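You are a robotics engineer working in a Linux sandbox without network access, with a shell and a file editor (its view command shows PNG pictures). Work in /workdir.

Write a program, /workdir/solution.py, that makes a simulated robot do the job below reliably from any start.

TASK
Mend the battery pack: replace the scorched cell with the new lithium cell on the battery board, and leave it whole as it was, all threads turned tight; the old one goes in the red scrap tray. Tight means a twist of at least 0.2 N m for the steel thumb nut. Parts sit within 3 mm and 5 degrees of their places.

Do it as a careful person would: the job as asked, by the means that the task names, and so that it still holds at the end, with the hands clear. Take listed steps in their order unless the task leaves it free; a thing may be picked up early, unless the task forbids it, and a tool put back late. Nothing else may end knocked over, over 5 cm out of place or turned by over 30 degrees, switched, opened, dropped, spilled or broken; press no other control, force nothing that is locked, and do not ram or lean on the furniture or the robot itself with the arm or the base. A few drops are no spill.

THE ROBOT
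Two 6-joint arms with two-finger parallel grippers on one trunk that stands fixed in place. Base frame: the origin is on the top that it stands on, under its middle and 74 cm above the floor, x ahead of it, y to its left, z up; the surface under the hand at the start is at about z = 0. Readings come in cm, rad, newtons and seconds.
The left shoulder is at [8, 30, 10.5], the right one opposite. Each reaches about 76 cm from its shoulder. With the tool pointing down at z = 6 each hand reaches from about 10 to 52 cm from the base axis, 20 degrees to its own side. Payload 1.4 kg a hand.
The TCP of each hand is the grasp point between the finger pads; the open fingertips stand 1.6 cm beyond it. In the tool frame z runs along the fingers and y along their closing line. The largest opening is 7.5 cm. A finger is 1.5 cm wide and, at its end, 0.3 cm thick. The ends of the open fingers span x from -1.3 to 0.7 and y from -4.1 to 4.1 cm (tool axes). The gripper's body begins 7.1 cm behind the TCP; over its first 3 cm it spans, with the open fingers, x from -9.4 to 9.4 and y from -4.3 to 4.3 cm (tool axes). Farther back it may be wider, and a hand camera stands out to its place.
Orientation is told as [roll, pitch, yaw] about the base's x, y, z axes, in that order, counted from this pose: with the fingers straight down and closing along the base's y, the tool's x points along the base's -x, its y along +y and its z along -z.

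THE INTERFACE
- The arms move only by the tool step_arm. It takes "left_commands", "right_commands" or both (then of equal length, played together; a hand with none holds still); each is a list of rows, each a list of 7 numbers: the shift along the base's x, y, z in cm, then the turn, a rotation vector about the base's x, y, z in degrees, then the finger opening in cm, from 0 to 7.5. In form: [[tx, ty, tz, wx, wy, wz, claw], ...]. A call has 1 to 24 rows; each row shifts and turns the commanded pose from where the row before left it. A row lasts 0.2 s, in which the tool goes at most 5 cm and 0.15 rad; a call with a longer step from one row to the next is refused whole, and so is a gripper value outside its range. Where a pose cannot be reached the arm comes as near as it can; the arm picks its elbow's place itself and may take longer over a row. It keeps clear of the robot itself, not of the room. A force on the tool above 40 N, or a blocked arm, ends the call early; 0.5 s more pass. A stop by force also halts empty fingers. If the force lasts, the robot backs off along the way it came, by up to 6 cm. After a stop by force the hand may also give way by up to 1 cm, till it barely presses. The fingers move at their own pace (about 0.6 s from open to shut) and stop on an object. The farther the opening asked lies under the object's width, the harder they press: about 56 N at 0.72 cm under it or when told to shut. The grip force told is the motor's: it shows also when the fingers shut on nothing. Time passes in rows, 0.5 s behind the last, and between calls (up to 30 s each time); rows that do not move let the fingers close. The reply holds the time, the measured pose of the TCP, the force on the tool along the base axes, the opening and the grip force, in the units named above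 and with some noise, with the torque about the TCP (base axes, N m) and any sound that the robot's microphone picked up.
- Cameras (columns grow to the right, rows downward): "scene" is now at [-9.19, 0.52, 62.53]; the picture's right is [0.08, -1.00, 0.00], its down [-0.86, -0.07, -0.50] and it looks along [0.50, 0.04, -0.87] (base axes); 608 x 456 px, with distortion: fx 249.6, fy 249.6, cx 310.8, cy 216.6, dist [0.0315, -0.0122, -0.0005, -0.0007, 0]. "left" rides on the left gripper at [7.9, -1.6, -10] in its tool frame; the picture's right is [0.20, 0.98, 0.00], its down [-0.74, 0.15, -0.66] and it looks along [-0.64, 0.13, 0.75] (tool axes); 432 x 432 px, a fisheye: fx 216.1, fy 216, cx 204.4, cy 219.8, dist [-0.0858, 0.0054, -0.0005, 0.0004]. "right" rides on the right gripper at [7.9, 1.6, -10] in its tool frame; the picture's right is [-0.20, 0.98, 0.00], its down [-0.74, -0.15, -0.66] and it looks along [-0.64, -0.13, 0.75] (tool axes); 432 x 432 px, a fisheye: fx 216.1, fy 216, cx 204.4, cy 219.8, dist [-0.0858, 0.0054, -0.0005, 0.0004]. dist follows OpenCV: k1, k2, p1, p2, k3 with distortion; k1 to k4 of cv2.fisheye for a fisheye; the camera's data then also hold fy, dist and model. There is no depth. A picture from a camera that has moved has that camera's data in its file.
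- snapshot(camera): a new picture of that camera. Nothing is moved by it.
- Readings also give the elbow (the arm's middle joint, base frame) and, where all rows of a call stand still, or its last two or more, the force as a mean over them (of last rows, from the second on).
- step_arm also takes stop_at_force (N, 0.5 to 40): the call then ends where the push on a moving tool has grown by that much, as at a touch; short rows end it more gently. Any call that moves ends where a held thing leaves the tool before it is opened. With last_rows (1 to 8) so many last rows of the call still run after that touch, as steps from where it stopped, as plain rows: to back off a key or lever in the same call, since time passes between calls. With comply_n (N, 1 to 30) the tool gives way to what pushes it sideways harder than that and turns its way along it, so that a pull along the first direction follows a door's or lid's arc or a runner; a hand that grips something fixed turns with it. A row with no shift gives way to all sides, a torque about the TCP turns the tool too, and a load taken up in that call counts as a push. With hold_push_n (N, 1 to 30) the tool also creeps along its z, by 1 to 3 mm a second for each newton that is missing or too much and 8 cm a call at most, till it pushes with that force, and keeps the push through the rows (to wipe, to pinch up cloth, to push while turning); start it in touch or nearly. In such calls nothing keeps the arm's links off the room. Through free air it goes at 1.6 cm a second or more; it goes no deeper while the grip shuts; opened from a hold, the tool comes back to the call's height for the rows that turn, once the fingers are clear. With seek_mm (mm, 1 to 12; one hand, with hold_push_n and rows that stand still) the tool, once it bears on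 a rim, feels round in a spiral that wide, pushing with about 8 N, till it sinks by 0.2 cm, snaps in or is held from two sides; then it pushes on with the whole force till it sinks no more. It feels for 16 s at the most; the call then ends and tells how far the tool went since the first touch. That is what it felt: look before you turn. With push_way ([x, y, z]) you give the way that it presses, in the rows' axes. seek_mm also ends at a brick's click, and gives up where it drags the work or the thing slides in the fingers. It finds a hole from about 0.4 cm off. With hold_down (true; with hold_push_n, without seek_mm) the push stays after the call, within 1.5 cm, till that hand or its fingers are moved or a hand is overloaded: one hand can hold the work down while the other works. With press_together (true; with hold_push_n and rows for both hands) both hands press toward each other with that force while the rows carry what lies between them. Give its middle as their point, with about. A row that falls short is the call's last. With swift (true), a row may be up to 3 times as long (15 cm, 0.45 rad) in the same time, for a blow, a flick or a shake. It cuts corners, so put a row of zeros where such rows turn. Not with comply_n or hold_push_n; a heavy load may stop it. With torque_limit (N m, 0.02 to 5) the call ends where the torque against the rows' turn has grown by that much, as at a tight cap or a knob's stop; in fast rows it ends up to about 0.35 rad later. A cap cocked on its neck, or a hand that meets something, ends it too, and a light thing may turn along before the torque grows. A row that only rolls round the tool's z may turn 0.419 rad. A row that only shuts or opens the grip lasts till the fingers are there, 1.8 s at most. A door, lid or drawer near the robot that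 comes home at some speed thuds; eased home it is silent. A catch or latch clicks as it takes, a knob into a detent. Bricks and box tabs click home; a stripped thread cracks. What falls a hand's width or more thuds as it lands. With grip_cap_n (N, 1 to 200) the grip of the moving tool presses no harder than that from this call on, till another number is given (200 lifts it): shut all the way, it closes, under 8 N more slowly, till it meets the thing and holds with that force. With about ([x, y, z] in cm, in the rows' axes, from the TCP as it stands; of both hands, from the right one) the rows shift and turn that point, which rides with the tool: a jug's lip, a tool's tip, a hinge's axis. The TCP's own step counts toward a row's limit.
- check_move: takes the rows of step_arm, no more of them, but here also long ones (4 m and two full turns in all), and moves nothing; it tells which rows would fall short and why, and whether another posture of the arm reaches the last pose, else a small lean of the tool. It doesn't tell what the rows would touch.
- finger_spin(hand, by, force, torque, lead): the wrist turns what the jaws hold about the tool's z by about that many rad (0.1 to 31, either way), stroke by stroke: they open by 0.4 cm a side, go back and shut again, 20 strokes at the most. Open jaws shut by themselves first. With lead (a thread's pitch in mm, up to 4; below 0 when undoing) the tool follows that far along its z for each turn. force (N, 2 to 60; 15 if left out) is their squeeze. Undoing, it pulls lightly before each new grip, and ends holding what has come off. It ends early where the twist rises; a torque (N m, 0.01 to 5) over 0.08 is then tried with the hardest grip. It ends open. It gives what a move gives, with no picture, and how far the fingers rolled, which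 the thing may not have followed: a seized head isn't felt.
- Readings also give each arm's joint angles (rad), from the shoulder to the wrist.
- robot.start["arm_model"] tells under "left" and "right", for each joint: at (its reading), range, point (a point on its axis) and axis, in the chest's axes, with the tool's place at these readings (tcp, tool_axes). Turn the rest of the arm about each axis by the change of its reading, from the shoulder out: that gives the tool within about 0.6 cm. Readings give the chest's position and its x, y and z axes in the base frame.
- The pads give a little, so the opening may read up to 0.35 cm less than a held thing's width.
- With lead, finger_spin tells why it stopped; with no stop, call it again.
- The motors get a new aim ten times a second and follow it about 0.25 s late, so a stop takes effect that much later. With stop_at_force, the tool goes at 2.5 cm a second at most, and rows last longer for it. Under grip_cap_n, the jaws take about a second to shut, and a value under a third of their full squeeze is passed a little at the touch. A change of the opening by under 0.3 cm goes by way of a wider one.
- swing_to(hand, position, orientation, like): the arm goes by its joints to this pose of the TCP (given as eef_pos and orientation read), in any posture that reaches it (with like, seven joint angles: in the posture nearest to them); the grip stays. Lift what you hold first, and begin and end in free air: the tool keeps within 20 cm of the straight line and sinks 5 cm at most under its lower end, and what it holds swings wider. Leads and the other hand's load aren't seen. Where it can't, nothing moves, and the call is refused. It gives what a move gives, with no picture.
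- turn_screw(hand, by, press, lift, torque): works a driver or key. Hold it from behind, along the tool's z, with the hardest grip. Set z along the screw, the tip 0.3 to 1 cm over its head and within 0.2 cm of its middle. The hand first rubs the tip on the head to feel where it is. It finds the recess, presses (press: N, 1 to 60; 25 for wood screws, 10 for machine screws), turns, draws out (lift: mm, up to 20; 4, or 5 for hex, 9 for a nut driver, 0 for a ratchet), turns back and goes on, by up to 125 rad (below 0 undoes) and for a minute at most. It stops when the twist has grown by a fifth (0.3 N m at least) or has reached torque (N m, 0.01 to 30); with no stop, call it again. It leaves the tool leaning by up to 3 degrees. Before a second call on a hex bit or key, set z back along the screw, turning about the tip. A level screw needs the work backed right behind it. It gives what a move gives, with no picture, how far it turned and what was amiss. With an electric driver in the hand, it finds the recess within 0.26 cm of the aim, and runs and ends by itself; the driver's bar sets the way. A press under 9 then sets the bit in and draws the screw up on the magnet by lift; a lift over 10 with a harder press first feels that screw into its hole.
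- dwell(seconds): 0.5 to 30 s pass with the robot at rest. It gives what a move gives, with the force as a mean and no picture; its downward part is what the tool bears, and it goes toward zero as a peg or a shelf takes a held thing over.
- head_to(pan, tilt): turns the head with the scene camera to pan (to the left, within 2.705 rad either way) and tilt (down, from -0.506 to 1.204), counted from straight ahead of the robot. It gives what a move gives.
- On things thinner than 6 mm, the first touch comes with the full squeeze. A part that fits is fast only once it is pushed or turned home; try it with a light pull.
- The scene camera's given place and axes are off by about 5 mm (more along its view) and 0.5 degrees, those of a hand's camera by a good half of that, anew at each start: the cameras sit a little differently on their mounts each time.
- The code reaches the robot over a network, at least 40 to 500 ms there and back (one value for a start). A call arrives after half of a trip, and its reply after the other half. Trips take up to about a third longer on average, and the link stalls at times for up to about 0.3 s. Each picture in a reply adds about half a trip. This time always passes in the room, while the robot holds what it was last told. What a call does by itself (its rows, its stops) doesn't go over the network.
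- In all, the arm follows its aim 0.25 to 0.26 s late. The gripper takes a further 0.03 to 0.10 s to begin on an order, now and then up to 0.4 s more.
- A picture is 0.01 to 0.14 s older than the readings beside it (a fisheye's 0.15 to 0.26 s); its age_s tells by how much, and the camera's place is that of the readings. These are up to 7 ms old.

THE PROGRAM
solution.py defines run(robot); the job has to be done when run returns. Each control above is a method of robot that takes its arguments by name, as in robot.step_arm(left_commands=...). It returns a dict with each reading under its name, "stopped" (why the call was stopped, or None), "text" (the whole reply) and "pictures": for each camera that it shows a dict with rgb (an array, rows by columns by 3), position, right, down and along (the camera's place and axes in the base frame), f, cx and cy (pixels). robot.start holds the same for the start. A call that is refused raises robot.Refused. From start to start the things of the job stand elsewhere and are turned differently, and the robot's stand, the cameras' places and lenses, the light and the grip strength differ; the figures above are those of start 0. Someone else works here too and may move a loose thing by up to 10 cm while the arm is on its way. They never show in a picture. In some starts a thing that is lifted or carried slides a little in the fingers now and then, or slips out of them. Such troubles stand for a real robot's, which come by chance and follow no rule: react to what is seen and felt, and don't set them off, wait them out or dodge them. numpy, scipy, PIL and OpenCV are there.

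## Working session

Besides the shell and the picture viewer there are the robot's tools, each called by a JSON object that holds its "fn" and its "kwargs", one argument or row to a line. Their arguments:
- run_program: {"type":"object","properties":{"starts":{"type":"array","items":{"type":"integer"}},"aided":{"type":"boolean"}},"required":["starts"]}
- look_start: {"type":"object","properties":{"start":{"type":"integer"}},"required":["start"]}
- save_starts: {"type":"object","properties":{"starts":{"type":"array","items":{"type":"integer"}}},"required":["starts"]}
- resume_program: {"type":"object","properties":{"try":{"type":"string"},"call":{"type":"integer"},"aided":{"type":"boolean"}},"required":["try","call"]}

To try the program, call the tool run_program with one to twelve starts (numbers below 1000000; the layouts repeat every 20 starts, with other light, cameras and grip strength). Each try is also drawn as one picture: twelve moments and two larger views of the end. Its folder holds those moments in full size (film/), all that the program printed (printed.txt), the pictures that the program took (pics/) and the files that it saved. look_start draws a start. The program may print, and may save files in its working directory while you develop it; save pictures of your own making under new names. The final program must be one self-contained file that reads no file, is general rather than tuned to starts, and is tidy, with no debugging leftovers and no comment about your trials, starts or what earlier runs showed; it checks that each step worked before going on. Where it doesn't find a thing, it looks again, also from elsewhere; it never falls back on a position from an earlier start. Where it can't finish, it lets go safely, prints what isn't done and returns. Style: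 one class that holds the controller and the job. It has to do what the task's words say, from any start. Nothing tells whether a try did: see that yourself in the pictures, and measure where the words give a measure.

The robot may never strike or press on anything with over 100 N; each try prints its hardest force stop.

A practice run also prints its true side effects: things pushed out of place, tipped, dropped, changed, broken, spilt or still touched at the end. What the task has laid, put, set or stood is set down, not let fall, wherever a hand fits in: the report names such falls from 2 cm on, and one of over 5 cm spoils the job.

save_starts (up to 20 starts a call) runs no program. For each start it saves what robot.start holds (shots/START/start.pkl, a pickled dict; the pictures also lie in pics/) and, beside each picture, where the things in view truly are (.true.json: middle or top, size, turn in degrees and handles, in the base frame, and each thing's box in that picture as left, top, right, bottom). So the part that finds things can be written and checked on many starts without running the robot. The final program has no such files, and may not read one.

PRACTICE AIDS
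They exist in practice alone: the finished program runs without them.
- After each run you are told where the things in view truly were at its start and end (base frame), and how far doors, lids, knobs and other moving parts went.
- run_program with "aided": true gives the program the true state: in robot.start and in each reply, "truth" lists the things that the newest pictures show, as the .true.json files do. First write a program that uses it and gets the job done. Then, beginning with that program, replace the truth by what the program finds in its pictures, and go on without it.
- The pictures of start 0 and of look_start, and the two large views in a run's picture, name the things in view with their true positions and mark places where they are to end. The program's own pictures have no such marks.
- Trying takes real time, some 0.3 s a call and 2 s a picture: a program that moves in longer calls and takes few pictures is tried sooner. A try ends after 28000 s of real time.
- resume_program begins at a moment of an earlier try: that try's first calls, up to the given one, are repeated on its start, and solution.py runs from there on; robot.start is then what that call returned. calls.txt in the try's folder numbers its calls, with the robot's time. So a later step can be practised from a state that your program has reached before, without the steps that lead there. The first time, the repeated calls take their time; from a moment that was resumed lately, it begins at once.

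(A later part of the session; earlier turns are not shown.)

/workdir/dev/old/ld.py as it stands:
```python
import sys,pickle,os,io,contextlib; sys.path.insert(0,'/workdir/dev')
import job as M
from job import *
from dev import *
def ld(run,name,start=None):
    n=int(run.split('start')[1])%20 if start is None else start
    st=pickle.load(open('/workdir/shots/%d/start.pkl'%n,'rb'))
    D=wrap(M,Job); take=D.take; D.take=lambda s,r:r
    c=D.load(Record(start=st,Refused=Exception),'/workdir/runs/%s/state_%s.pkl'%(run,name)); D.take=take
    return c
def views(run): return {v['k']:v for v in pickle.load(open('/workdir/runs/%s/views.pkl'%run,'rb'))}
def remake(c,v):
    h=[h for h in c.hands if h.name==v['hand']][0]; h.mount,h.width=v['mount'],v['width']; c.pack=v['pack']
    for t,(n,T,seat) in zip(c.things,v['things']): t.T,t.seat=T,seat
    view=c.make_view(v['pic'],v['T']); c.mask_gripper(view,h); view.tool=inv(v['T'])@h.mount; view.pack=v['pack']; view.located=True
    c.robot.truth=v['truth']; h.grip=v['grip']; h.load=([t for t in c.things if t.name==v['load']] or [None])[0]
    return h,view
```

```bash
cd /workdir; cat dev/dev.py; cat dev/stub_drop.py; echo ------; cat dev/stub_full.py; echo -----; cat ld.py; echo ----; cat sum.sh; cat ctx.sh; cat dev/ed.py; ls
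```

```text
import sys,pickle,time,os,traceback,numpy as np,cv2
sys.path.insert(0,'/workdir/dev')
np.set_printoptions(suppress=True,linewidth=250,precision=2)
LOG=[sys.stdout]
def log(*a): print(*a,file=LOG[0],flush=True)
def draw(M,view,fits,scale=2):
    im=view.pic['rgb'][:,:,::-1]; im=(255*(im/255.)**.7).astype(np.uint8)
    im=cv2.resize(im,None,fx=scale,fy=scale,interpolation=cv2.INTER_CUBIC)
    P=lambda u:tuple(np.round((u+.5)*scale-.5).astype(int).tolist())
    for f in fits:
        rows,(hit,across,found,seen)=f.dbg; at=M.project(view.pic,rows[:,:3]); e=((at-hit)*across).sum(1)
        for u in at[seen]: cv2.circle(im,P(u),1,(0,255,255),-1)
        for u,x in zip(hit[found],e[found]): cv2.circle(im,P(u),1,(0,255,0) if abs(x)<.8 else (0,0,255),-1)
    if view.pic['model']=='fisheye': im=im[::-1,::-1]
    return np.ascontiguousarray(im)
class Spy:
    def __init__(s,robot):
        s.r=robot; s.start=robot.start; s.Refused=robot.Refused; s.n=0; s.last=robot.start; s.truth=robot.start.get('truth'); s.t0=time.time(); s.tn=0
    def __getattr__(s,name):
        def f(**k):
            r=getattr(s.r,name)(**k); s.n+=1
            if r.get('truth'): s.truth=r['truth']; s.tn=s.n
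            if 'clock' in r and 'left_eef_pos' in r: s.last=r
            known=('clock','left_','right_','chest','head pan','taken')
            extra=[l for l in r['text'].split('\n') if not l.startswith(known) and 'joints allow' not in l and not l.startswith(('hardest press','stops so far','stopped in'))]
            opts={a:b for a,b in k.items() if 'commands' not in a}
            if name=='check_move':
                if 'every row' not in r['text']: log('   check_move',r['text'][:110])
            elif name not in('step_arm','snapshot','dwell') or (set(opts)-{'grip_cap_n','camera','seconds','torque_limit'}) or extra or r['stopped']:
                h=k.get('hand') or ('left' if 'left_commands' in k else 'right')
                log('   #%d %s %s | %s | %s | w %s g %s F %s M %s t %s'%(s.n,name,opts,r['stopped'],' / '.join(extra),r.get(h+'_gripper_width'),r.get(h+'_grip_force'),r.get(h+'_contact_force'),r.get(h+'_moment'),r.get('clock')))
            return r
        return f
def fmt(M,T):
    R=T[:3,:3]@M.TOOL_DOWN
    return '%s tilt %s yaw %.1f'%(T[:3,3],np.degrees(R[:2,2]).round(1),np.degrees(M.yaw_of(T)))
def fmto(T):
    R=T[:3,:3]
    return '%s tilt %s%s yaw %.1f'%(T[:3,3],np.degrees(R[:2,2]).round(1),'' if R[2,2]>0 else ' FLIP',np.degrees(np.arctan2(R[1,0],R[0,0])))
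def wrap(M):
    class D(M.PackMender):
        pics=True
        def __init__(s,robot):
            s.k=0; s.matches=[]; s.views=[]; s.fits=[]; s.moves=[]
            super().__init__(Spy(robot))
            t=[t for t in robot.start.get('truth') or [] if t['name']=='battery board']
            s.H=np.r_[np.subtract(t[0]['centre'][:2],[3,0]),0] if t else None
        def truth_of(s,thing,T):
            key={'new cell':'lithium cell','cell':'cell','scorched cell':'scorched','scrap tray':'red scrap','contact bar':'contact bar'}.get(thing.name,'nut')
            ts=[t for t in s.robot.truth or [] if key in t['name']]
            if not ts or s.H is None: return ''
            t=min(ts,key=lambda t:M.norm(np.array(t['centre'])-s.H-T[:3,3]))
            return 'ERR %s true yaw %s tilt %s'%(T[:3,3]-(np.array(t['centre'])-s.H),(t['yaw']+180)%180-90,t['tilt'])
        def find_edges(s,view,outline,reach,free):
            r=super().find_edges(view,outline,reach,free); s.edges=(outline,r); return r
        def align(s,view,*a,**k):
            f=super().align(view,*a,**k); f.dbg=s.edges; s.fits.append(f); return f
        def pic(s,name,view,fits):
            s.k+=1
            if s.pics: cv2.imwrite('d%03d_%s.jpg'%(s.k,name),draw(M,view,fits),[cv2.IMWRITE_JPEG_QUALITY,88])
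        def look(s,hand,*a,**k):
            s.fits=[]; guess=s.where(hand); view=super().look(hand,*a,**k)
            fit=([f for f in s.fits if f.T is view.T] or [max(s.fits,key=lambda f:f.good)])[0]
            s.pic('look',view,[fit]); T=M.inv(fit.T)@hand.mount; g=M.gap(T,guess)
            log(' look',s.k,hand.name[0],fit.good,round(fit.share,2),'%d/%d'%fit.each[1],'LOST' if not view.located else '' if view.shows_pack else 'nopack','d',fit.doubt[:3].max().round(2),'off',g[:3],np.degrees(g[3:]).round(1),'pack',s.pack[:2,3],np.degrees(M.yaw_of(s.pack)).round(1),'TCP',fmt(M,T),'w',hand.width,'#',s.robot.n,'t',s.robot.last['clock'])
            s.views.append(dict(k=s.k,pic=view.pic,T=view.T,located=view.located,pack=s.pack,hand=hand.name,mount=hand.mount,width=hand.width,q=hand.q,truth=s.robot.truth,n=s.robot.n,grip=hand.grip,load=getattr(hand.load,'name',None),things=[(t.name,t.T,None if t.seat is None else t.seat.copy()) for t in s.things],H=s.H))
            return view
        def scene_view(s):
            view=super().scene_view(); s.pic('scene',view,s.fits[-1:])
            s.views.append(dict(k=s.k,pic=view.pic,T=view.T,pack=s.pack,hand=None,truth=s.robot.truth,n=s.robot.n,things=[(t.name,t.T,None if t.seat is None else t.seat.copy()) for t in s.things],H=s.H))
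            return view
        def calibrate(s,hand):
            r=super().calibrate(hand); f=s.fits[-1]; log('  fingers',r,f.good,round(f.share,2),f.x[:3]); return r
        def match(s,view,thing,T):
            f=super().match(view,thing,T); s.matches.append((view,f)); return f
        def find(s,views,thing,*a,**k):
            s.matches=[]; r=super().find(views,thing,*a,**k)
            for view in views: s.pic('find',view,sorted([f for v,f in s.matches if v is view],key=lambda f:f.merit)[-1:])
            log('   find',s.k,sys._getframe(1).f_code.co_name,thing.name,r,[(int(f.good),round(float(f.merit),2)) for _,f in s.matches][:6],*([fmto(thing.T),s.truth_of(thing,thing.T)] if r else [])); return r
        def check_hold(s,hand,view,*a,**k):
            s.fits=[]; old=hand.grip; r=super().check_hold(hand,view,*a,**k)
            fit=s.fits[0] if hand.grip is old else max(s.fits[1:],key=lambda f:f.share); s.pic('hold',view,[fit]); g=M.gap(hand.grip,old); T=view.tool@hand.grip
            log('   hold',s.k,hand.load.name,r,[(int(f.good),round(float(f.share),2)) for f in s.fits][:6],'d',g[:3],np.degrees(g[3:]).round(1),fmto(T),s.truth_of(hand.load,T)); return r
        def play(s,hand,aims,claw=None,**o):
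            q0=hand.q
            try: return super().play(hand,aims,claw,**o)
            finally: s.moves.append(dict(n=s.robot.n,hand=hand.name,q0=q0,aims=np.array(aims),q=hand.q,F=hand.force,M=hand.moment,sag=hand.sag,play=hand.play,caller=sys._getframe(1).f_code.co_name,J=s.chain(hand,hand.q)[1]))
        def trim(s,hand,point,goal,*a,**k):
            n=s.robot.n; off0=goal-M.apply(s.where(hand),point); r=super().trim(hand,point,goal,*a,**k); log('   trim',off0,'->',r,'in',s.robot.n-n); return r
        def press(s,hand,force):
            r=super().press(hand,force); log('   press',force,round(r,2),'F',hand.force,'#',s.robot.n); return r
        def above_place(s,hand):
            r=super().above_place(hand); T=hand.load.T; log('   above',round(r,2),'xy',(M.inv(s.pack@hand.load.place)@T)[:2,3],'F',hand.force,'#',s.robot.n); return r
        def stroke(s,hand,nut,end,*a,**k):
            r=super().stroke(hand,nut,end,*a,**k); log('   stroke',r,'turns %.2f'%nut.turns,'F',hand.force,'M',hand.moment,'w',hand.width,'g',hand.squeeze,'#',s.robot.n); return r
        def attempt(s,step,*a):
            name=step.__name__+''.join('_'+t.name.replace(' ','') for t in a if hasattr(t,'name'))
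            def st(*a):
                log('STEP',name,'#',s.robot.n,'t',s.robot.last['clock'])
                try: return step(*a)
                except (RuntimeError,ValueError) as e:
                    if isinstance(e,ValueError): log(traceback.format_exc())
                    log('TROUBLE',name,repr(e),'#',s.robot.n,'t',s.robot.last['clock']); s.tn=getattr(s,'tn',0)+1; s.dump('t%d'%s.tn)
                    if s.tn>getattr(s,'most',6): raise KeyError('too many troubles')
                    raise
            s.step=name; r=super().attempt(st,*a); s.dump(name); r=r and RuntimeError(str(r)); s.save(True); return r
        def tip_over(s,nut):
            log('TIP',fmto(nut.T),s.truth_of(nut,nut.T)); r=super().tip_over(nut); log('TIPPED',fmto(nut.T),s.truth_of(nut,nut.T)); return r
        def seek(s,thing):
            t=s.robot.last['clock']; r=super().seek(thing); log('SOUGHT',thing.name,fmto(thing.T),s.truth_of(thing,thing.T),'in',round(s.robot.last['clock']-t)); return r
        def check_seat(s,hand,thing):
            try: return super().check_seat(hand,thing)
            finally: log('   seat',thing.name,round(s.fits[-1].share,2))
        def pick(s,hand,thing,grasp):
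            log('PICK',thing.name,hand.name,'lean %.2f yaw %.0f'%(M.lean_of(grasp),np.degrees(M.yaw_of(grasp))),fmto(thing.T)); return super().pick(hand,thing,grasp)
        def set_down(s,hand,T):
            log('SET',hand.load.name,fmto(T)); return super().set_down(hand,T)
        def travel(s,hand,goal,claw=None):
            todo=getattr(s,'drops',{})
            if hand.load is not None and s.step in todo:
                f=todo.pop(s.step); s.make_way(hand); hand.away=True; route=s.route(hand,goal); thing=hand.load
                s.move(hand,*route[:max(1,int(round(f*len(route))))]); s.carry(hand); log('DROP',thing.name,fmto(thing.T))
                hand.load=None; s.rest(hand,5.,4); s.rest(hand,0.,2); thing.T=None
                raise RuntimeError('dropped on purpose')
            return super().travel(hand,goal,claw)
        def tighten(s,hand,nut,*a):
            t=nut.turns; r=super().tighten(hand,nut,*a); log('TIGHT',r,'turns %.2f %.2f'%(t,nut.turns)); return r
        def tr(s,*names):
            for t in s.robot.truth or []:
                if any(n in t['name'] for n in names): log('      truth',t['name'],np.array(t['centre'])-s.H,t['yaw'],t['tilt'])
        def save(s,quiet=False):
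            if quiet: return
            pickle.dump(s.views,open('views.pkl','wb')); pickle.dump(s.moves,open('moves.pkl','wb')); log('real time',round(time.time()-s.robot.t0),'cpu',round(time.process_time()),'sim',s.robot.last['clock'])
        def dump(s,name):
            d={k:v for k,v in s.__dict__.items() if k not in('robot','matches','views','fits','edges','moves')}
            d['kinds']=(M.NUT,M.CELL,M.BAR,M.TRAY)
            pickle.dump(d,open('state_%s.pkl'%name,'wb')); log('STATE',name,'at call',s.robot.n)
        @classmethod
        def load(cls,robot,path,live=True):
            s=cls.__new__(cls); s.__dict__.update(pickle.load(open(path,'rb'))); s.robot=Spy(robot); s.matches=[]; s.views=[]; s.fits=[]; s.moves=[]
            for t in s.things: t.kind=[n for o,n in zip(s.kinds,(M.NUT,M.CELL,M.BAR,M.TRAY)) if o is t.kind][0]
            for h in s.hands:
                if not hasattr(h,'sag'): h.sag,h.play=np.zeros(6),M.PLAY.copy()
            s.tray.name='scrap tray'
            if not hasattr(s,'old'): s.old=None
            for t in s.things:
                if not hasattr(t,'colour'): t.colour=t.kind.colour
            if not hasattr(s.bar,'place'):
                s.bar.place=M.shift(z=9.2)
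                for n,y in zip(s.nuts,(-6.8,6.8)): n.place=M.shift(0,y,10.4)
                for n,y in zip(s.cells,M.SLOT_Y): n.place=M.shift(0,y,5.45)
            if live: s.take(robot.start)
            return s
    return D
def main(robot,M,go,state=None):
    LOG[0]=open('log.txt','w'); D=wrap(M)
    c=D.load(robot,state) if state else D(robot)
    try: go(c)
    except Exception as e: log(traceback.format_exc()); print('EXC',repr(e)[:150])
    finally: c.save()
import sys,os; sys.path.insert(0,'/workdir/dev')
import sol as M
from sol import *
from dev import *
STEPS=['take_off_rightnut','take_off_leftnut','take_off_contactbar','scrap','insert_newcell','insert_contactbar','screw_on_rightnut','screw_on_leftnut']
def run(robot): main(robot,M,go)
def go(c):
    n=int(os.getcwd().split('start')[-1]); rng=np.random.default_rng(n); c.most=12
    ks=[(0,4),(1,5),(6,3),(7,2),(0,7),(1,6),(4,6),(3,7),(0,5),(1,4),(2,6),(7,4)][n%12]
    c.drops={STEPS[k]:(rng.choice([rng.uniform(.2,1),1]) if k>3 else rng.choice([rng.uniform(0,.8),0])) for k in ks}; log('PLAN',c.drops)
    c.mend()
------
import sys,os; sys.path.insert(0,'/workdir/dev')
import sol as M
from sol import *
from dev import *
def run(robot): main(robot,M,go)
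def go(c): c.mend()
-----
----
#!/bin/bash
# sum.sh NNN : short summary of each start of a run
for d in /workdir/runs/$1_start*; do
python3 - $d <<'P'
import sys,re
d=sys.argv[1]
try: L=open(d+'/log.txt').read().split('\n')
except Exception: print(d,'no log'); sys.exit()
out=[];step=''
cnt={}
for l in L:
    if l.startswith('STEP'): step=l.split()[1]
    if l.startswith('TROUBLE'): out.append('\n    '+re.sub(r'RuntimeError','',l[8:])[:130])
    if l.startswith('TIGHT'): out.append(l[6:])
    if 'LOST' in l: cnt['lost']=cnt.get('lost',0)+1
    if l.startswith('   hold') and 'False' in l: cnt['nohold']=cnt.get('nohold',0)+1
    if l.startswith('   above') and step.startswith('insert'): cnt[step[7:10]]=cnt.get(step[7:10],-2)+1
    if l.startswith('   press 4'): cnt[step[9:13]]=cnt.get(step[9:13],0)+1
    if re.match(r'\w+Error',l): out.append('\n    END '+l[:100])
    if l.startswith('real time'): out.append(l)
print(d.split('/')[-1],cnt,' | '.join(out))
P
done
#!/bin/bash
# ctx.sh run pattern nth before after
python3 - "$@" <<'P'
import sys,re
run,pat,n,b,a=sys.argv[1],sys.argv[2],int(sys.argv[3]),int(sys.argv[4]),int(sys.argv[5])
L=open('/workdir/runs/%s/log.txt'%run).read().split('\n')
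i=[k for k,l in enumerate(L) if re.search(pat,l)][n]
for l in L[max(0,i-b):i+a+1]:
    if l.startswith('STATE'): continue
    l=re.sub(r' d 0\.\d+ off \[.*?\] \[.*?\] pack',' pack',l); l=re.sub(r' true yaw \S+','',l); l=l.replace('; the commanded pose is now the measured one','').replace('step_arm ','').replace(' hand)',')')
    l=re.sub(r'\[ +','[',l); l=re.sub(r' +\]',']',l); l=re.sub(r'(?<=\S) +',' ',l); l=re.sub(r'(?<![\d])0\.(?=\d)','.',l)
    print(l[:200])
P
class Ed:
    def __init__(s,f='/workdir/dev/sol.py'): s.f=f; s.s=open(f).read()
    def rep(s,a,b,n=1):
        assert s.s.count(a)==n,(s.s.count(a),a)
        s.s=s.s.replace(a,b)
    def between(s,a,b,new):
        i=s.s.index(a); j=s.s.index(b,i) if b else len(s.s); s.s=s.s[:i]+new+s.s[j:]
    def __enter__(s): return s
    def __exit__(s,t,*a):
        if t is None: compile(s.s,s.f,'exec'); open(s.f,'w').write(s.s)
__pycache__
ctx.sh
dev
kin.py
m.sh
mont.py
pics
runs
shots
show.sh
solution.py
start0
sum.sh
v
zoom.pycat: ld.py: No such file or directory
```

```bash
cd /workdir/dev; ls; cat ld.py; echo ---; cat t25.py; echo ---; cat t26.py; echo ---; cat t59.py; echo; cd ..; ./sum.sh 028
```

```text
__pycache__
ba.py
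cam.py
cls.pkl
dev.py
drift.py
e1.py
e10.py
e11.py
e12.py
e13.py
e14.py
e15.py
e16.py
e2.py
e3.py
e4.py
e5.py
e6.py
e7.py
e8.py
e9.py
ed.py
fing.pkl
fing.py
holds.py
kerr.py
ld.py
mv.py
near.pkl
nuts.pkl
off.py
old
plog.py
poses.pkl
poses2.pkl
slips.py
sol.py
sol_024.py
sol_026.py
sol_027.py
sol_028.py
stiff.py
stub_drop.py
stub_full.py
stub_sab.py
t1.py
t10.py
t11.py
t12.py
t13.py
t14.py
t15.py
t16.py
t17.py
t18.py
t19.py
t2.py
t20.py
t21.py
t22.py
t23.py
t24.py
t25.py
t26.py
t27.py
t28.py
t29.py
t3.py
t30.py
t31.py
t32.py
t33.py
t34.py
t35.py
t36.py
t37.py
t38.py
t39.py
t4.py
t40.py
t41.py
t42.py
t43.py
t44.py
t45.py
t46.py
t47.py
t48.py
t49.py
t5.py
t50.py
t51.py
t52.py
t53.py
t54.py
t55.py
t56.py
t57.py
t58.py
t59.py
t6.py
t7.py
t8.py
t9.py
tb.py
vis.py
import sys,pickle,os; sys.path.insert(0,'/workdir/dev')
import sol as M
from sol import *
from dev import *
def ld(run,name):
    n=int(run.split('start')[1])%20
    st=pickle.load(open('/workdir/shots/%d/start.pkl'%n,'rb'))
    c=wrap(M).load(Record(start=st,Refused=Exception),'/workdir/runs/%s/state_%s.pkl'%(run,name),False); c.pics=False
    return c
def views(run): return {v['k']:v for v in pickle.load(open('/workdir/runs/%s/views.pkl'%run,'rb'))}
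def remake(c,v):
    c.pack=v['pack']; c.robot.truth=v['truth']
    for t,(n,T,seat) in zip(c.things,v['things']): t.T,t.seat,t.name=T,seat,n
    view=c.make_view(v['pic'],v['T']); view.located=True
    if v['hand'] is None: return None,view
    h=[h for h in c.hands if h.name==v['hand']][0]; h.mount,h.width,h.q=v['mount'],v['width'],v['q']
    c.mask_gripper(view,h); view.tool=inv(v['T'])@h.mount
    h.grip=v['grip']; h.load=([t for t in c.things if t.name==v['load']] or [None])[0]
    return h,view
---
from ld import *
import time,sys
KEY={'new cell':'lithium cell','scorched cell':'scorched','scrap tray':'red scrap','contact bar':'contact bar'}
def prep(run):
    c=ld(run,'find_scorched')
    for t in c.things: t.colour=t.kind.colour
    c.old.colour=ANY
    return c
def test(run,every=4,only=None):
    c=prep(run); V=views(run); res=[]
    for i,(k,v) in enumerate(V.items()):
        if v['hand'] is not None and (i%every or not v['located']): continue
        h,view=remake(c,v)
        for t in c.things:
            if only and only not in t.name: continue
            if t.seat is not None or (h is not None and h.load is t) : continue
            if t.kind is TRAY and v['hand'] is not None and i%(every*3): continue
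            key=KEY.get(t.name,'nut')
            ts=[x for x in v['truth'] if key in x['name']]
            ps=[np.array(x['centre'])-v['H'] for x in ts]
            others=[o.T[:3,3] for o in c.things if o is not t and o.kind is t.kind and o.T is not None]
            ps=[(p,x) for p,x in zip(ps,ts) if all(norm(p-o)>1.2 for o in others)]
            old=t.T; t0=time.time()
            for hh in c.hands:
                if hh is not h: hh.load=None
            r=c.spot(view,t); dt=time.time()-t0
            if r:
                e=min([norm(t.T[:3,3]-p) for p,x in ps]+[99])
                out='OK' if e<(1.2 if t.kind is NUT else .6) else 'WRONG'
            else:
                e=0; out='none'
                for p,x in ps:
                    px=project(view.pic,apply(view.T,p[None]))
                    if sample(view.free,px)[0]>.9 and c.in_sight(p[None]+[0,0,.6],inv(view.T)[:3,3],t)[0]: out='MISS'
            res.append((t.name.split()[-1] if t.kind is not CELL else t.name[:3],v['hand'] is None,out,e,dt))
            if out in('WRONG','MISS'): print(run[4:],k,v['hand'],t.name,out,t.T[:3,3] if r else '',[(p,x['tilt']) for p,x in ps],'eye',inv(view.T)[:3,3].round(0))
            t.T=old
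    return res
if __name__=='__main__':
    LOG[0]=open(os.devnull,'w')
    res=[]
    for n in sys.argv[2:]: res+=test('024_start'+n,6,sys.argv[1] if sys.argv[1]!='all' else None)
    import collections
    d=collections.defaultdict(list)
    for a,b,o,e,dt in res: d[a,b].append((o,e,dt))
    for k,l in sorted(d.items()): print(k,dict(collections.Counter(o for o,_,_ in l)),'err',np.round(np.mean([e for o,e,_ in l if o=='OK'] or [0]),2),'t',np.round(np.mean([x[2] for x in l]),2),np.round(max(x[2] for x in l),2))
---
from t25 import *
def crop(view,p,size=8,out=240):
    px=project(view.pic,apply(view.T,np.array([p],float)))[0]; r=int(size*view.pic['f']/norm(apply(view.T,p))/2)+4
    im=view.pic['rgb'][:,:,::-1]; im=(255*(im/255.)**.7).astype(np.uint8)
    im=cv2.getRectSubPix(im,(2*r,2*r),(float(px[0]),float(px[1]))); im=cv2.resize(im,(out,out),interpolation=cv2.INTER_CUBIC)
    return np.ascontiguousarray(im[::-1,::-1] if view.pic['model']=='fisheye' else im)
def sheet(ims,cols,f='/workdir/v/m.png'):
    ims=list(ims)
    while len(ims)%cols: ims.append(np.zeros_like(ims[0]))
    cv2.imwrite(f,np.vstack([np.hstack(ims[i:i+cols]) for i in range(0,len(ims),cols)]))
if __name__=='__main__':
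    LOG[0]=open(os.devnull,'w'); ims=[]
    for n in (20,21,22,23,25,26,27,28,29,30,31):
        run='024_start%d'%n; c=prep(run); V=views(run); got=[]
        for k,v in V.items():
            s=[x for x in v['truth'] if 'scorched' in x['name']]
            if s and s[0]['centre'][1]-v['H'][1]>15 and s[0]['centre'][2]<5.2 and v.get('load') is None:
                p=np.array(s[0]['centre'])-v['H']
                if v['hand'] not in [g for g in got] and norm(apply(v['T'],p))<(30 if v['hand'] else 99):
                    h,view=remake(c,v); im=crop(view,p,14); cv2.putText(im,'%d %d'%(n,k),(3,14),0,.5,(0,255,255),1); ims.append(im); got.append(v['hand'])
    sheet(ims[:18],6)
---
from t26 import *
LOG[0]=open(os.devnull,'w'); ims=[]
for n,key,k0 in ((51,'contact bar',0),(61,'contact bar',0),(57,'contact bar',0),(59,'lithium cell',0),(55,'scorched',0),(54,'nut',0)):
    run='028_start%d'%n; c=prep(run); V=views(run); last=list(V.values())[-1]
    p={51:(5.5,1.6,1.9),61:(5.7,.5,1.5),57:(-13.9,-13.4,1.3),59:(12.4,-8.8,3),55:(-.8,-1,6.5),54:(0,-6.8,11)}[n]; p=np.array(p); got=[]
    for k,v in reversed(list(V.items())):
        s=[x for x in v['truth'] if key in x['name'] and norm(np.array(x['centre'])-v['H']-p)<1.5]
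        if not s: continue
        h,view=remake(c,v); px=project(view.pic,apply(view.T,p[None])); eye=inv(view.T)[:3,3]
        if sample(view.free,px)[0]<.9 or any(norm(eye-e)<6 for e in got) or (v['hand'] and norm(eye-p)>32): continue
        got.append(eye); im=crop(view,p,22 if 'bar' in key else 12,230); cv2.putText(im,'%d %d t%d y%d'%(n,k,s[0]['tilt'],s[0]['yaw']),(3,14),0,.5,(0,255,255),1); ims.append(im)
        if len(got)==4: break
    while len(ims)%4: ims.append(np.zeros_like(ims[0]))
sheet(ims,8)

028_start51 {} 
    take_off_contactbar ('dropped on purpose') # 237 t 481.9 | 
    take_off_contactbar ('the contact bar is not to be seen') # 277 t 562.3 | 
    take_off_contactbar ('the contact bar is not to be seen') # 315 t 636.5 | 
    take_off_contactbar ('the contact bar is not to be seen') # 353 t 711.5 | 
    take_off_contactbar ('the contact bar is not to be seen') # 391 t 788.5 | 
    take_off_contactbar ('the contact bar is not to be seen') # 429 t 867.2 | real time 2060 cpu 157 sim 874.3
028_start52 {'nohold': 1, 'new': 1, 'con': 1, 'righ': 1, 'left': 1} 
    take_off_rightnut ('dropped on purpose') # 118 t 219.9 | 
    insert_contactbar ('the contact bar is not where it was') # 342 t 576.1 | True turns -0.06 -0.08 | 
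    screw_on_leftnut ('dropped on purpose') # 538 t 897.6 | True turns -0.11 -0.14 | real time 2954 cpu 44 sim 1204.0
028_start54 {'new': 1, 'con': 1, 'lost': 4} 
    take_off_leftnut ('the left nut slipped out of the fingers') # 233 t 444.6 | 
    insert_newcell ('dropped on purpose') # 308 t 542.0 | 
    screw_on_rightnut ('dropped on purpose') # 398 t 654.8 | 
    screw_on_rightnut ('the right arm was stopped on its way') # 429 t 709.3 | 
    screw_on_rightnut ('the right arm was stopped on its way') # 446 t 740.6 | 
    screw_on_rightnut ('the right arm was stopped on its way') # 463 t 772.1 | 
    screw_on_rightnut ('the right arm was stopped on its way') # 480 t 804.2 | 
    screw_on_rightnut ('the right arm was stopped on its way') # 497 t 835.8 | 
    withdraw ('the right arm was stopped on its way') # 499 t 837.9 | real time 2038 cpu 45 sim 848.2
028_start55 {'lost': 5} 
    scrap ('dropped on purpose') # 278 t 487.3 | 
    scrap ('the scorched cell is not to be seen') # 318 t 539.2 | 
    scrap ('the scorched cell is not to be seen') # 357 t 587.7 | 
    scrap ('the scorched cell is not to be seen') # 396 t 635.0 | 
    scrap ('the scorched cell is not to be seen') # 435 t 682.7 | 
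    scrap ('the scorched cell is not to be seen') # 474 t 731.4 | 
    insert_newcell ('the new cell cannot be lined up with its place') # 507 t 771.3 | 
    insert_newcell ('the new cell cannot be lined up with its place') # 555 t 833.9 | 
    insert_newcell ('the new cell cannot be lined up with its place') # 603 t 893.5 | 
    insert_newcell ('the new cell cannot be lined up with its place') # 650 t 956.4 | 
    insert_newcell ('the new cell cannot be lined up with its place') # 696 t 1016.9 | real time 2575 cpu 85 sim 1031.9
028_start56 {'new': 2, 'con': 1, 'righ': 1, 'left': 1} 
    take_off_rightnut ('dropped on purpose') # 113 t 216.9 | 
    insert_contactbar ('dropped on purpose') # 333 t 565.3 | True turns -0.02 -0.06 | True turns -0.16 -0.23 | real time 3058 cpu 54 sim 1250.7
028_start57 {'nohold': 2, 'lost': 1} 
    take_off_leftnut ('dropped on purpose') # 237 t 429.9 | 
    take_off_contactbar ('the pack is not where it was') # 278 t 488.9 | 
    take_off_contactbar ('the contact bar could not be lifted') # 291 t 508.6 | 
    take_off_contactbar ('the contact bar could not be lifted') # 302 t 525.7 | 
    take_off_contactbar ('the contact bar slipped out of the fingers') # 315 t 545.5 | 
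    take_off_contactbar ('the contact bar is not to be seen') # 356 t 612.7 | 
    take_off_contactbar ('the contact bar is not to be seen') # 394 t 674.4 | real time 1765 cpu 79 sim 679.9
028_start58 {'lost': 5, 'new': 1, 'con': 1, 'righ': 1, 'left': 1} 
    take_off_contactbar ('dropped on purpose') # 272 t 495.8 | 
    screw_on_rightnut ('dropped on purpose') # 411 t 682.4 | True turns -0.04 -0.05 | True turns -0.07 -0.09 | real time 3162 cpu 54 sim 1355.6
028_start59 {} 
    insert_newcell ('the new cell slipped out of the fingers') # 294 t 601.5 | 
    insert_newcell ('the new cell is not to be seen') # 334 t 667.1 | 
    insert_newcell ('the new cell is not to be seen') # 372 t 730.7 | 
    insert_newcell ('the new cell is not to be seen') # 410 t 794.3 | 
    insert_newcell ('the new cell is not to be seen') # 448 t 858.4 | 
    insert_newcell ('the new cell is not to be seen') # 491 t 933.4 | real time 2120 cpu 74 sim 939.0
028_start60 {'new': 1, 'con': 1, 'righ': 1, 'left': 1} 
    take_off_rightnut ('dropped on purpose') # 131 t 234.8 | 
    insert_newcell ('dropped on purpose') # 331 t 558.6 | True turns -0.06 -0.07 | True turns -0.39 -0.40 | real time 2856 cpu 37 sim 1210.2
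028_start61 {'lost': 4, 'new': 1} 
    take_off_leftnut ('dropped on purpose') # 233 t 464.1 | 
    take_off_leftnut ('the left nut is not to be seen') # 401 t 764.8 | 
    take_off_contactbar ('the pack is not where it was') # 488 t 908.2 | 
    insert_contactbar ('dropped on purpose') # 589 t 1047.1 | 
    insert_contactbar ('the contact bar is not to be seen') # 629 t 1119.5 | 
    insert_contactbar ('the contact bar is not to be seen') # 667 t 1193.1 | 
    insert_contactbar ('the contact bar is not to be seen') # 706 t 1269.5 | 
    insert_contactbar ('the contact bar is not to be seen') # 745 t 1345.5 | 
    insert_contactbar ('the contact bar is not to be seen') # 783 t 1419.3 | real time 2950 cpu 248 sim 1425.7
028_start62 {'nohold': 1, 'new': 1, 'lost': 3, 'con': 1, 'righ': 1, 'left': 1} 
    scrap ('dropped on purpose') # 300 t 552.9 | 
    insert_contactbar ('the contact bar slipped out of the fingers') # 388 t 678.6 | 
    screw_on_rightnut ('the right nut is not where it was') # 435 t 747.9 | 
    screw_on_rightnut ('dropped on purpose') # 461 t 787.3 | 
    screw_on_rightnut ('the right nut slipped out of the fingers') # 527 t 909.3 | 
    screw_on_rightnut ('the right nut slipped out of the fingers') # 581 t 1002.9 | False turns 0.67 0.55 | True turns 0.01 -0.01 | 
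    screw_on_leftnut ('the left arm was stopped on its way') # 786 t 1375.8 | True turns -0.05 -0.08 | real time 3645 cpu 83 sim 1678.6
028_start65 {'new': 1, 'lost': 1, 'con': 1, 'righ': 1, 'left': 1} 
    take_off_leftnut ('dropped on purpose') # 249 t 485.1 | 
    insert_contactbar ('the contact bar is not where it was') # 369 t 660.3 | 
    screw_on_rightnut ('dropped on purpose') # 451 t 792.7 | False turns 0.16 0.03 | True turns -0.02 -0.07 | True turns -0.42 -0.42 | real time 3356 cpu 49 sim 1429.0
```

```bash
cd /workdir; ./ctx.sh 028_start57 "^DROP" 0 2 75 | cut -c1-190
```

```text
   hold 45 left nut True [(35, .92), (37, .97), (17, .44)] d [0. 0. 0.] [0. 0. 0.] [-.75 6.66 12.92] tilt [.1 -0.] yaw 143.3 ERR [-.05 -.04 -.08] tilt 1
SET left nut [-7.5 -15. 1.7] tilt [-0. 0.] yaw -15.0
DROP left nut [-.82 6.65 12.95] tilt [.2 .1] yaw 143.3
TROUBLE take_off_leftnut RuntimeError('dropped on purpose') # 237 t 429.9
STEP take_off_leftnut # 243 t 438.8
   find 48 spot left nut True [(42, 1.16), (39, .61), (39, .84), (22, -.0), (49, .29), (40, .41)] [-1. 6.03 10.4] tilt [0. -0.] yaw .0 ERR [.1 -.27 -.5] tilt 41
 look 49 r 454 .85 325/400 pack [-.19 .11] 2.9 TCP [-1.12 5.88 17.34] tilt [-13.5 -13.7] yaw 44.8 w 7.48 # 247 t 444.9
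 look 50 l 463 .89 290/346 pack [-.25 .18] 2.8 TCP [-1.27 6.14 17.36] tilt [-13.9 13.8] yaw -45.5 w 7.51 # 251 t 451.8
   find 52 examine left nut True [(31, .68), (25, .76), (27, .93), (29, .74), (29, .53), (34, .31)] [-1.18 6.31 10.4] tilt [0. -0.] yaw .0 ERR [-.08 .01 -.5] tilt 41
SOUGHT left nut [-1.18 6.31 10.4] tilt [0. -0.] yaw .0 ERR [-.08 .01 -.5] tilt 41 in 13
PICK left nut right lean .16 yaw 90 [-1.18 6.31 10.4] tilt [0. -0.] yaw .0
 look 53 r 343 .91 276/300 pack [-.27 .13] 2.9 TCP [-1.11 5.82 14.45] tilt [-.5 -9.3] yaw 90.0 w 4.99 # 255 t 460.0
   find 54 still_there left nut True [(20, .71), (22, .72)] [-1.48 6.52 10.4] tilt [0. 0.] yaw -.6 ERR [-.38 .22 -.5] tilt 41
 look 55 r 345 .91 281/307 pack [-.26 .13] 2.9 TCP [-1.33 5.78 14.01] tilt [.2 -9.1] yaw 89.7 w 4.99 # 257 t 461.5
   find 56 still_there left nut True [(25, .76), (24, .77)] [-1.4 6.61 10.4] tilt [0. -0.] yaw -.8 ERR [-.3 .31 -.5] tilt 41
   trim [.02 .04 .15] -> [.02 .04 .15 0.] in 0
 look 57 r 266 .88 200/238 pack [-.22 .14] 2.7 TCP [-.55 6.13 11.36] tilt [-1.2 -9.1] yaw 90.3 w 2.53 # 260 t 464.9
 look 58 r 197 .58 127/265 pack [-.58 .14] 2.6 TCP [-1.38 6.15 13.41] tilt [-3.2 -8.9] yaw 90.7 w 2.53 # 263 t 468.5
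   hold 59 left nut False [(10, .27), (11, .29), (13, .33)] d [0. 0. 0.] [0. 0. 0.] [-1.33 6.63 12.45] tilt [-2.2 .2] yaw 90.7 ERR [-1.03 2.03 -1.15] tilt 90
SET left nut [-7.5 -15. 1.7] tilt [0. -0.] yaw -15.0
 look 60 r 262 .71 196/301 pack [-.24 .22] 2.9 TCP [-7.87 -14.65 4.53] tilt [-7.9 3.2] yaw -14.7 w 2.52 # 267 t 474.4
   hold 61 left nut False [(3, .08), (8, .23), (10, .25)] d [0. 0. 0.] [0. 0. 0.] [-7.42 -14.79 3.57] tilt [.6 -.3] yaw -14.7 ERR [2.18 .01 -.73] tilt 89
   #269 {} | stopped in row 1 (right): the force on the tool passed its limit at 40 N (the readings are from after the stop) | | w 4.61 g .2 F [.1, -1.5, 5.8] M [.13, -.02, .0] t 477.7
 look 62 r 272 .66 196/335 pack [-.24 .23] 3.0 TCP [-8.09 -14.87 6.41] tilt [-8. 3.5] yaw -14.8 w 4.64 # 272 t 480.6
   find 63 still_there left nut True [(27, .47), (29, .47)] [-7.25 -14.98 1.7] tilt [0. 0.] yaw -14.9 ERR [3.05 3.42 -0.] tilt 0
STEP take_off_contactbar # 272 t 480.6
PICK contact bar right lean .25 yaw 93 [-.24 .23 9.2] tilt [0. 0.] yaw 3.0
 look 64 r 241 .55 175/371 pack [-.35 .24] 3.0 TCP [-.27 -.43 14.06] tilt [.8 -14.1] yaw 92.8 w 5.02 # 276 t 487.2
 look 65 r 191 .5 134/325 LOST pack [-.35 .24] 3.0 TCP [-1.08 -.5 11.77] tilt [-.1 -13.6] yaw 93.1 w 5.02 # 278 t 488.9
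TROUBLE take_off_contactbar RuntimeError('the pack is not where it was') # 278 t 488.9
STEP take_off_contactbar # 281 t 494.8
PICK contact bar right lean .25 yaw 93 [-.19 .15 9.2] tilt [0. 0.] yaw 2.9
 look 67 r 228 .52 174/370 pack [-.59 .18] 2.9 TCP [-.9 -.37 13.73] tilt [-.5 -13.5] yaw 93.2 w 5.02 # 284 t 500.2
 look 68 r 228 .53 167/368 pack [-.42 .18] 3.0 TCP [-.4 -.37 12.63] tilt [1.5 -14.3] yaw 93.1 w 5.02 # 286 t 501.9
   trim [.05 -.13 .03] -> [-.08 0. .09 0.] in 2
TROUBLE take_off_contactbar RuntimeError('the contact bar could not be lifted') # 291 t 508.6
STEP take_off_contactbar # 294 t 514.3
PICK contact bar right lean .25 yaw 93 [-.19 .15 9.2] tilt [0. 0.] yaw 2.9
 look 70 r 224 .51 184/370 pack [-.56 .2] 3.5 TCP [-.55 -.35 14.34] tilt [-.5 -13.2] yaw 93.4 w 5.01 # 297 t 519.5
 look 71 r 256 .61 194/358 pack [-.2 .21] 3.0 TCP [.13 -.58 12.66] tilt [2.5 -13.9] yaw 93.3 w 5.01 # 299 t 521.2
   trim [-.06 -0. -.04] -> [-.06 -0. -.04 0.] in 0
TROUBLE take_off_contactbar RuntimeError('the contact bar could not be lifted') # 302 t 525.7
STEP take_off_contactbar # 305 t 531.5
PICK contact bar right lean .25 yaw 93 [-.19 .15 9.2] tilt [0. 0.] yaw 2.9
 look 73 r 219 .5 179/370 pack [-.56 .21] 3.5 TCP [-.39 -.1 14.4] tilt [-.3 -14.1] yaw 93.1 w 5.02 # 308 t 536.9
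 look 74 r 244 .58 184/361 pack [.12 .23] 3.0 TCP [.24 -.42 12.56] tilt [3.6 -14.3] yaw 93.4 w 5.02 # 310 t 538.6
   trim [-.07 .07 .02] -> [-.03 .02 .05 0.] in 1
 look 75 r 203 .6 139/277 pack [-.27 .22] 3.0 TCP [-.18 -.38 10.37] tilt [-.3 -14.3] yaw 92.8 w 2.59 # 314 t 542.8
TROUBLE take_off_contactbar RuntimeError('the contact bar slipped out of the fingers') # 315 t 545.5
STEP take_off_contactbar # 320 t 552.6
   find 78 spot contact bar False [(29, .17), (99, .51), (55, .24), (60, .25), (65, .28), (64, .27)]
 look 79 r 463 .85 263/334 pack [-.14 .17] 2.9 TCP [-4.08 -4.07 14.43] tilt [-16.9 -9.8] yaw 29.7 w 7.51 # 324 t 559.5
   find 80 spot contact bar False [(49, .24), (55, .26), (42, .2), (59, .26), (27, .15), (46, .25)]
 look 81 r 356 .78 234/331 pack [-.21 .17] 3.1 TCP [4.01 -4.04 14.02] tilt [-16.3 -10.1] yaw 30.4 w 7.51 # 327 t 564.2
   find 82 spot contact bar False [(34, .15), (74, .34), (63, .28), (42, .19), (24, .14), (50, .22)]
 look 83 r 268 .65 179/314 pack [-.29 .15] 2.9 TCP [4.22 4.88 14.56] tilt [-13.6 -13.9] yaw 44.7 w 7.51 # 331 t 569.4
   find 84 spot contact bar False [(40, .24), (30, .16), (47, .21), (39, .2), (38, .17), (30, .17)]
 look 85 r 421 .82 297/383 pack [-.14 .12] 2.9 TCP [-3.7 4.9 14.22] tilt [-13.6 -13.6] yaw 45.3 w 7.51 # 334 t 573.5
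   find 86 spot contact bar False [(47, .21), (48, .23), (52, .22), (40, .22), (48, .2), (53, .22)]
 look 87 l 301 .88 129/161 pack [-.25 .21] 2.9 TCP [-6.13 20.21 14.35] tilt [-14.6 14.1] yaw -44.8 w 7.51 # 338 t 581.9
   find 88 spot contact bar False [(37, .21), (41, .2), (43, .18), (36, .15), (49, .26), (39, .17)]
 look 89 l 315 .81 177/245 pack [-.25 .14] 2.6 TCP [7.84 19.77 14.41] tilt [-17.5 10.2] yaw -30.4 w 7.51 # 341 t 587.1
   find 90 spot contact bar False [(51, .23), (39, .19), (26, .15), (16, .1), (14, .09), (46, .26)]
 look 91 r 412 .78 220/319 pack [-.25 .17] 2.9 TCP [-6.04 -20.1 14.43] tilt [-20.4 -.6] yaw -.2 w 7.51 # 345 t 594.6
   find 92 spot contact bar False [(27, .17), (86, .48), (56, .25), (69, .29), (53, .22), (24, .12)]
 look 93 r 183 .84 45/50 nopack pack [-.25 .17] 2.9 TCP [7.8 -19.7 14.22] tilt [-19.6 -.3] yaw .3 w 7.51 # 348 t 599.2
   find 94 spot contact bar False [(17, .07), (18, .11), (15, .08), (12, .07), (16, .07), (22, .13)]
 look 95 l 175 .98 75/79 pack [-.15 .16] 3.5 TCP [2.88 33.16 14.64] tilt [-19.4 5.2] yaw -14.3 w 7.51 # 352 t 606.0
   find 96 spot contact bar False [(30, .17), (36, .17), (39, .17), (42, .18), (48, .2), (41, .17)]
 look 97 r 131 .92 0/0 nopack pack [-.15 .16] 3.5 TCP [3.02 -32.85 14.27] tilt [-19. 5.] yaw -14.9 w 7.51 # 356 t 612.7
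   find 98 spot contact bar False [(58, .25), (58, .25), (28, .16), (57, .24), (32, .16), (48, .2)]
TROUBLE take_off_contactbar RuntimeError('the contact bar is not to be seen') # 356 t 612.7
```

```bash
cd /workdir/dev; cat slips.py; for r in 024 025 026 027 028; do python3 slips.py $r 2>/dev/null | cut -c1-200; done; ls ../runs | sed 's/_start.*//' | uniq -c | tr '\n' ' '; grep -h "slipped\|has slid" ../runs/02[3-8]*/log.txt | grep TROUBLE | awk '{print $2}' | sort | uniq -c
```

```text
import sys,re,pickle,glob,numpy as np
np.set_printoptions(suppress=True,precision=1,linewidth=200)
for d in sorted(glob.glob('/workdir/runs/%s_start*'%sys.argv[1])):
    L=open(d+'/log.txt').read().split('\n'); mv=pickle.load(open(d+'/moves.pkl','rb'))
    calls=open(d+'/calls.txt').read().split('\n')
    for i,l in enumerate(L):
        if l.startswith('TROUBLE') and 'slipped' in l:
            n=int(re.search(r'# (\d+)',l).group(1)); print(d[-7:],l[8:].replace('RuntimeError','').replace(' slipped out of the fingers',''))
            for x in L[max(0,i-4):i]:
                if x.startswith(' look'): print('     look',re.search(r'TCP (\[.*?\])',x).group(1),re.search(r' w .*',x).group(0))
                elif x.startswith('   #'): print('    ',x[:150])
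                elif x.startswith('   hold'): print('    ',re.sub(r'  +',' ',x)[:95])
start20 take_off_contactbar ('the contact bar') # 268 t 524.6
      hold 56 contact bar True [(154, 0.82), (155, 0.83)] d [ 0.01 0. -0.01] [-0.1 -0. 0. ] [-0.44 0
     look [-9.09 12.51  4.49]  w 2.59 # 266 t 521.7
      hold 58 contact bar False [(32, 0.17), (46, 0.25)] d [0. 0. 0.] [0. 0. 0.] [-9.09 11.89 3.27] 
        #267 step_arm {} | stopped in row 1 (left hand): the held thing left the tool; the commanded pose is now the measured one |  | w 0.03 g 21.7 F [-0.
start20 screw_on_rightnut ('the right nut') # 474 t 819.5
     look [ -9.63 -14.07   3.04]  w 2.59 # 471 t 812.8
        #473 step_arm {} | stopped in row 9 (right hand): the held thing left the tool; the commanded pose is now the measured one |  | w 0.11 g 0.1 F [0.3
start20 screw_on_rightnut ('the right nut') # 495 t 846.2
     look [ -7.66 -14.4    2.9 ]  w 2.6 # 488 t 835.6
     look [ -7.72 -14.28  14.24]  w 2.59 # 491 t 840.7
      hold 166 right nut True [(7, 0.18), (25, 0.66)] d [0.14 0. 0.15] [-0.1 1.7 0. ] [ -7.82 -13.95
        #494 step_arm {} | stopped in row 7 (right hand): the held thing left the tool; the commanded pose is now the measured one | heard: thud | w 0.05 g
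start21 insert_contactbar ('the contact bar') # 467 t 713.0
     look [  0.6  -33.15   3.02]  w 2.55 # 460 t 704.0
     look [ -0.08 -33.58  14.52]  w 2.51 # 463 t 708.3
      hold 156 contact bar True [(155, 0.82), (152, 0.81)] d [-0. 0. -0.] [ 0. 0.2 -0.2] [ 0.51 -33.
        #466 step_arm {} | stopped in row 9 (right hand): the held thing left the tool; the commanded pose is now the measured one | heard: thud | w 0.02 g
start21 insert_contactbar ('the contact bar') # 512 t 782.2
     look [  0.5  -33.37   2.94]  w 2.55 # 509 t 777.0
        #511 step_arm {} | stopped in row 8 (right hand): the held thing left the tool; the commanded pose is now the measured one |  | w 0.0 g 0.2 F [1.2,
start22 take_off_rightnut ('the right nut') # 129 t 234.2
     look [-0.3  -6.46 12.35]  w 4.42 # 123 t 226.5
     look [-0.24 -7.25 12.35]  w 0.01 # 128 t 232.3
start24 take_off_leftnut ('the left nut') # 342 t 608.2
     look [-2.61  8.74 12.33]  w 1.89 # 340 t 605.4
        #341 step_arm {} | stopped in row 2 (left hand): the held thing left the tool; the commanded pose is now the measured one |  | w 0.02 g 0.0 F [0.0,
start24 scrap ('the scorched cell') # 403 t 683.0
     look [-0.71 -0.57 14.13]  w 4.15 # 394 t 671.3
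     look [-1.1  -0.09 11.53]  w 4.15 # 396 t 673.3
     look [-1.06 -0.39  8.24]  w 1.76 # 402 t 680.7
start25 take_off_leftnut ('the left nut') # 269 t 511.1
     look [-0.84  7.01 12.18]  w 4.43 # 261 t 499.9
     look [-0.75  6.81 11.89]  w 0.48 # 268 t 508.9
start26 take_off_rightnut ('the right nut') # 111 t 211.7
     look [-0.35 -7.2  12.47]  w 2.61 # 103 t 201.6
     look [-0.32 -7.2  14.81]  w 2.61 # 107 t 206.0
      hold 22 right nut True [(28, 0.74), (28, 0.74)] d [-0.02 -0.02 -0.01] [-0. 0. 0.] [ 0.08 -6.78
        #110 step_arm {} | stopped in row 10 (right hand): the held thing left the tool; the commanded pose is now the measured one |  | w 0.01 g 25.0 F [-
start26 screw_on_leftnut ('the left nut') # 733 t 1127.5
     look [-9.59 13.93  5.31]  w 4.98 # 726 t 1118.5
     look [-9.41 13.98  2.92]  w 2.58 # 732 t 1125.1
start27 take_off_rightnut ('the right nut') # 127 t 240.1
     look [-0.27 -6.32 12.22]  w 4.43 # 122 t 232.4
     look [-0.41 -7.01 12.21]  w 0.0 # 126 t 238.1
start28 screw_on_leftnut ('the left nut') # 561 t 899.8
     look [-8.68  1.39  5.24]  w 4.99 # 554 t 891.5
     look [-8.43  0.79  3.94]  w 2.28 # 560 t 897.8
start37 take_off_contactbar ('the contact bar') # 267 t 484.0
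     look [ 0.47 -0.31 12.77]  w 2.53 # 261 t 477.1
     look [ 0.56 -0.26 14.63]  w 2.53 # 263 t 478.8
      hold 55 contact bar True [(153, 0.81), (155, 0.82)] d [0. 0. 0.] [0. 0. 0.] [ 0.59 0.25 13.08]
        #266 step_arm {} | stopped in row 8 (right hand): the held thing left the tool; the commanded pose is now the measured one | heard: thud | w 0.04 g
start37 screw_on_rightnut ('the right nut') # 384 t 630.0
     look [  5.53 -31.26   3.01]  w 2.64 # 378 t 618.7
     look [  5.44 -31.18  14.48]  w 2.57 # 381 t 623.5
      hold 107 right nut True [(26, 0.68), (27, 0.73)] d [0. 0. 0.] [0. 0. 0.] [ 5.82 -31.24 13.17] 
        #383 step_arm {} | stopped in row 17 (right hand): the held thing left the tool; the commanded pose is now the measured one | heard: thud | w 0.0 g
start45 take_off_rightnut ('the right nut') # 125 t 248.6
     look [ 1.19 -7.28 14.7 ]  w 2.6 # 120 t 241.6
     look [ 1.19 -7.28 14.73]  w 2.6 # 122 t 243.5
      hold 23 right nut True [(35, 0.92), (35, 0.95), (22, 0.52)] d [0. 0. 0.] [0. 0. 0.] [ 0.94 -6.
        #124 step_arm {} | stopped in row 10 (right hand): the held thing left the tool; the commanded pose is now the measured one |  | w 0.02 g 18.9 F [0
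start54 take_off_leftnut ('the left nut') # 233 t 444.6
     look [-0.12  5.97 13.53]  w 2.61 # 229 t 439.2
      hold 44 left nut True [(28, 0.78), (29, 0.81), (10, 0.26)] d [0. 0. 0.] [0. 0. 0.] [-0.6 6.27 
        #232 step_arm {} | stopped in row 10 (right hand): the held thing left the tool; the commanded pose is now the measured one |  | w 0.02 g 41.4 F [-
start57 take_off_contactbar ('the contact bar') # 315 t 545.5
     look [-0.39 -0.1  14.4 ]  w 5.02 # 308 t 536.9
     look [ 0.24 -0.42 12.56]  w 5.02 # 310 t 538.6
     look [-0.18 -0.38 10.37]  w 2.59 # 314 t 542.8
start59 insert_newcell ('the new cell') # 294 t 601.5
     look [  7.54 -22.37   6.9 ]  w 1.78 # 288 t 590.6
     look [  7.35 -22.34   9.7 ]  w 1.72 # 291 t 595.1
      hold 78 new cell True [(42, 0.81), (45, 0.85), (42, 0.81), (32, 0.52)] d [0. 0. 0.] [0. 0. 0.]
        #293 step_arm {} | stopped in row 16 (right hand): the held thing left the tool; the commanded pose is now the measured one |  | w 0.0 g 18.0 F [2.
start62 insert_contactbar ('the contact bar') # 388 t 678.6
     look [10.55 26.18  2.83]  w 2.56 # 385 t 672.4
        #387 step_arm {} | stopped in row 3 (left hand): the held thing left the tool; the commanded pose is now the measured one |  | w 0.0 g 0.0 F [0.5, 
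start62 screw_on_rightnut ('the right nut') # 527 t 909.3
     look [ 5.48 -7.07  2.76]  w 2.59 # 524 t 902.4
        #526 step_arm {} | stopped in row 8 (right hand): the held thing left the tool; the commanded pose is now the measured one | heard: thud | w 0.0 g 
start62 screw_on_rightnut ('the right nut') # 581 t 1002.9
     look [ 7.15 -8.94  6.17]  w 2.6 # 577 t 991.9
      hold 218 right nut True [(42, 0.78), (41, 0.77), (43, 0.8)] d [0. 0. 0.] [0. 0. 0.] [ 6.97 -8.
        #580 step_arm {} | stopped in row 24 (right hand): the held thing left the tool; the commanded pose is now the measured one |  | w 0.01 g 8.5 F [0.
      1 002       1 003       1 004       1 005       1 006       1 007       1 008       1 009       1 010       1 011       1 012       1 013       3 014       2 015       6 016      12 017       1 018       1 019       1 020       1 021       1 022       4 023      12 024       6 025      12 026      12 027      12 028       3 insert_contactbar
      1 insert_newcell
      1 scrap
      2 screw_on_leftnut
      5 screw_on_rightnut
      3 take_off_contactbar
      3 take_off_leftnut
      4 take_off_rightnut
```

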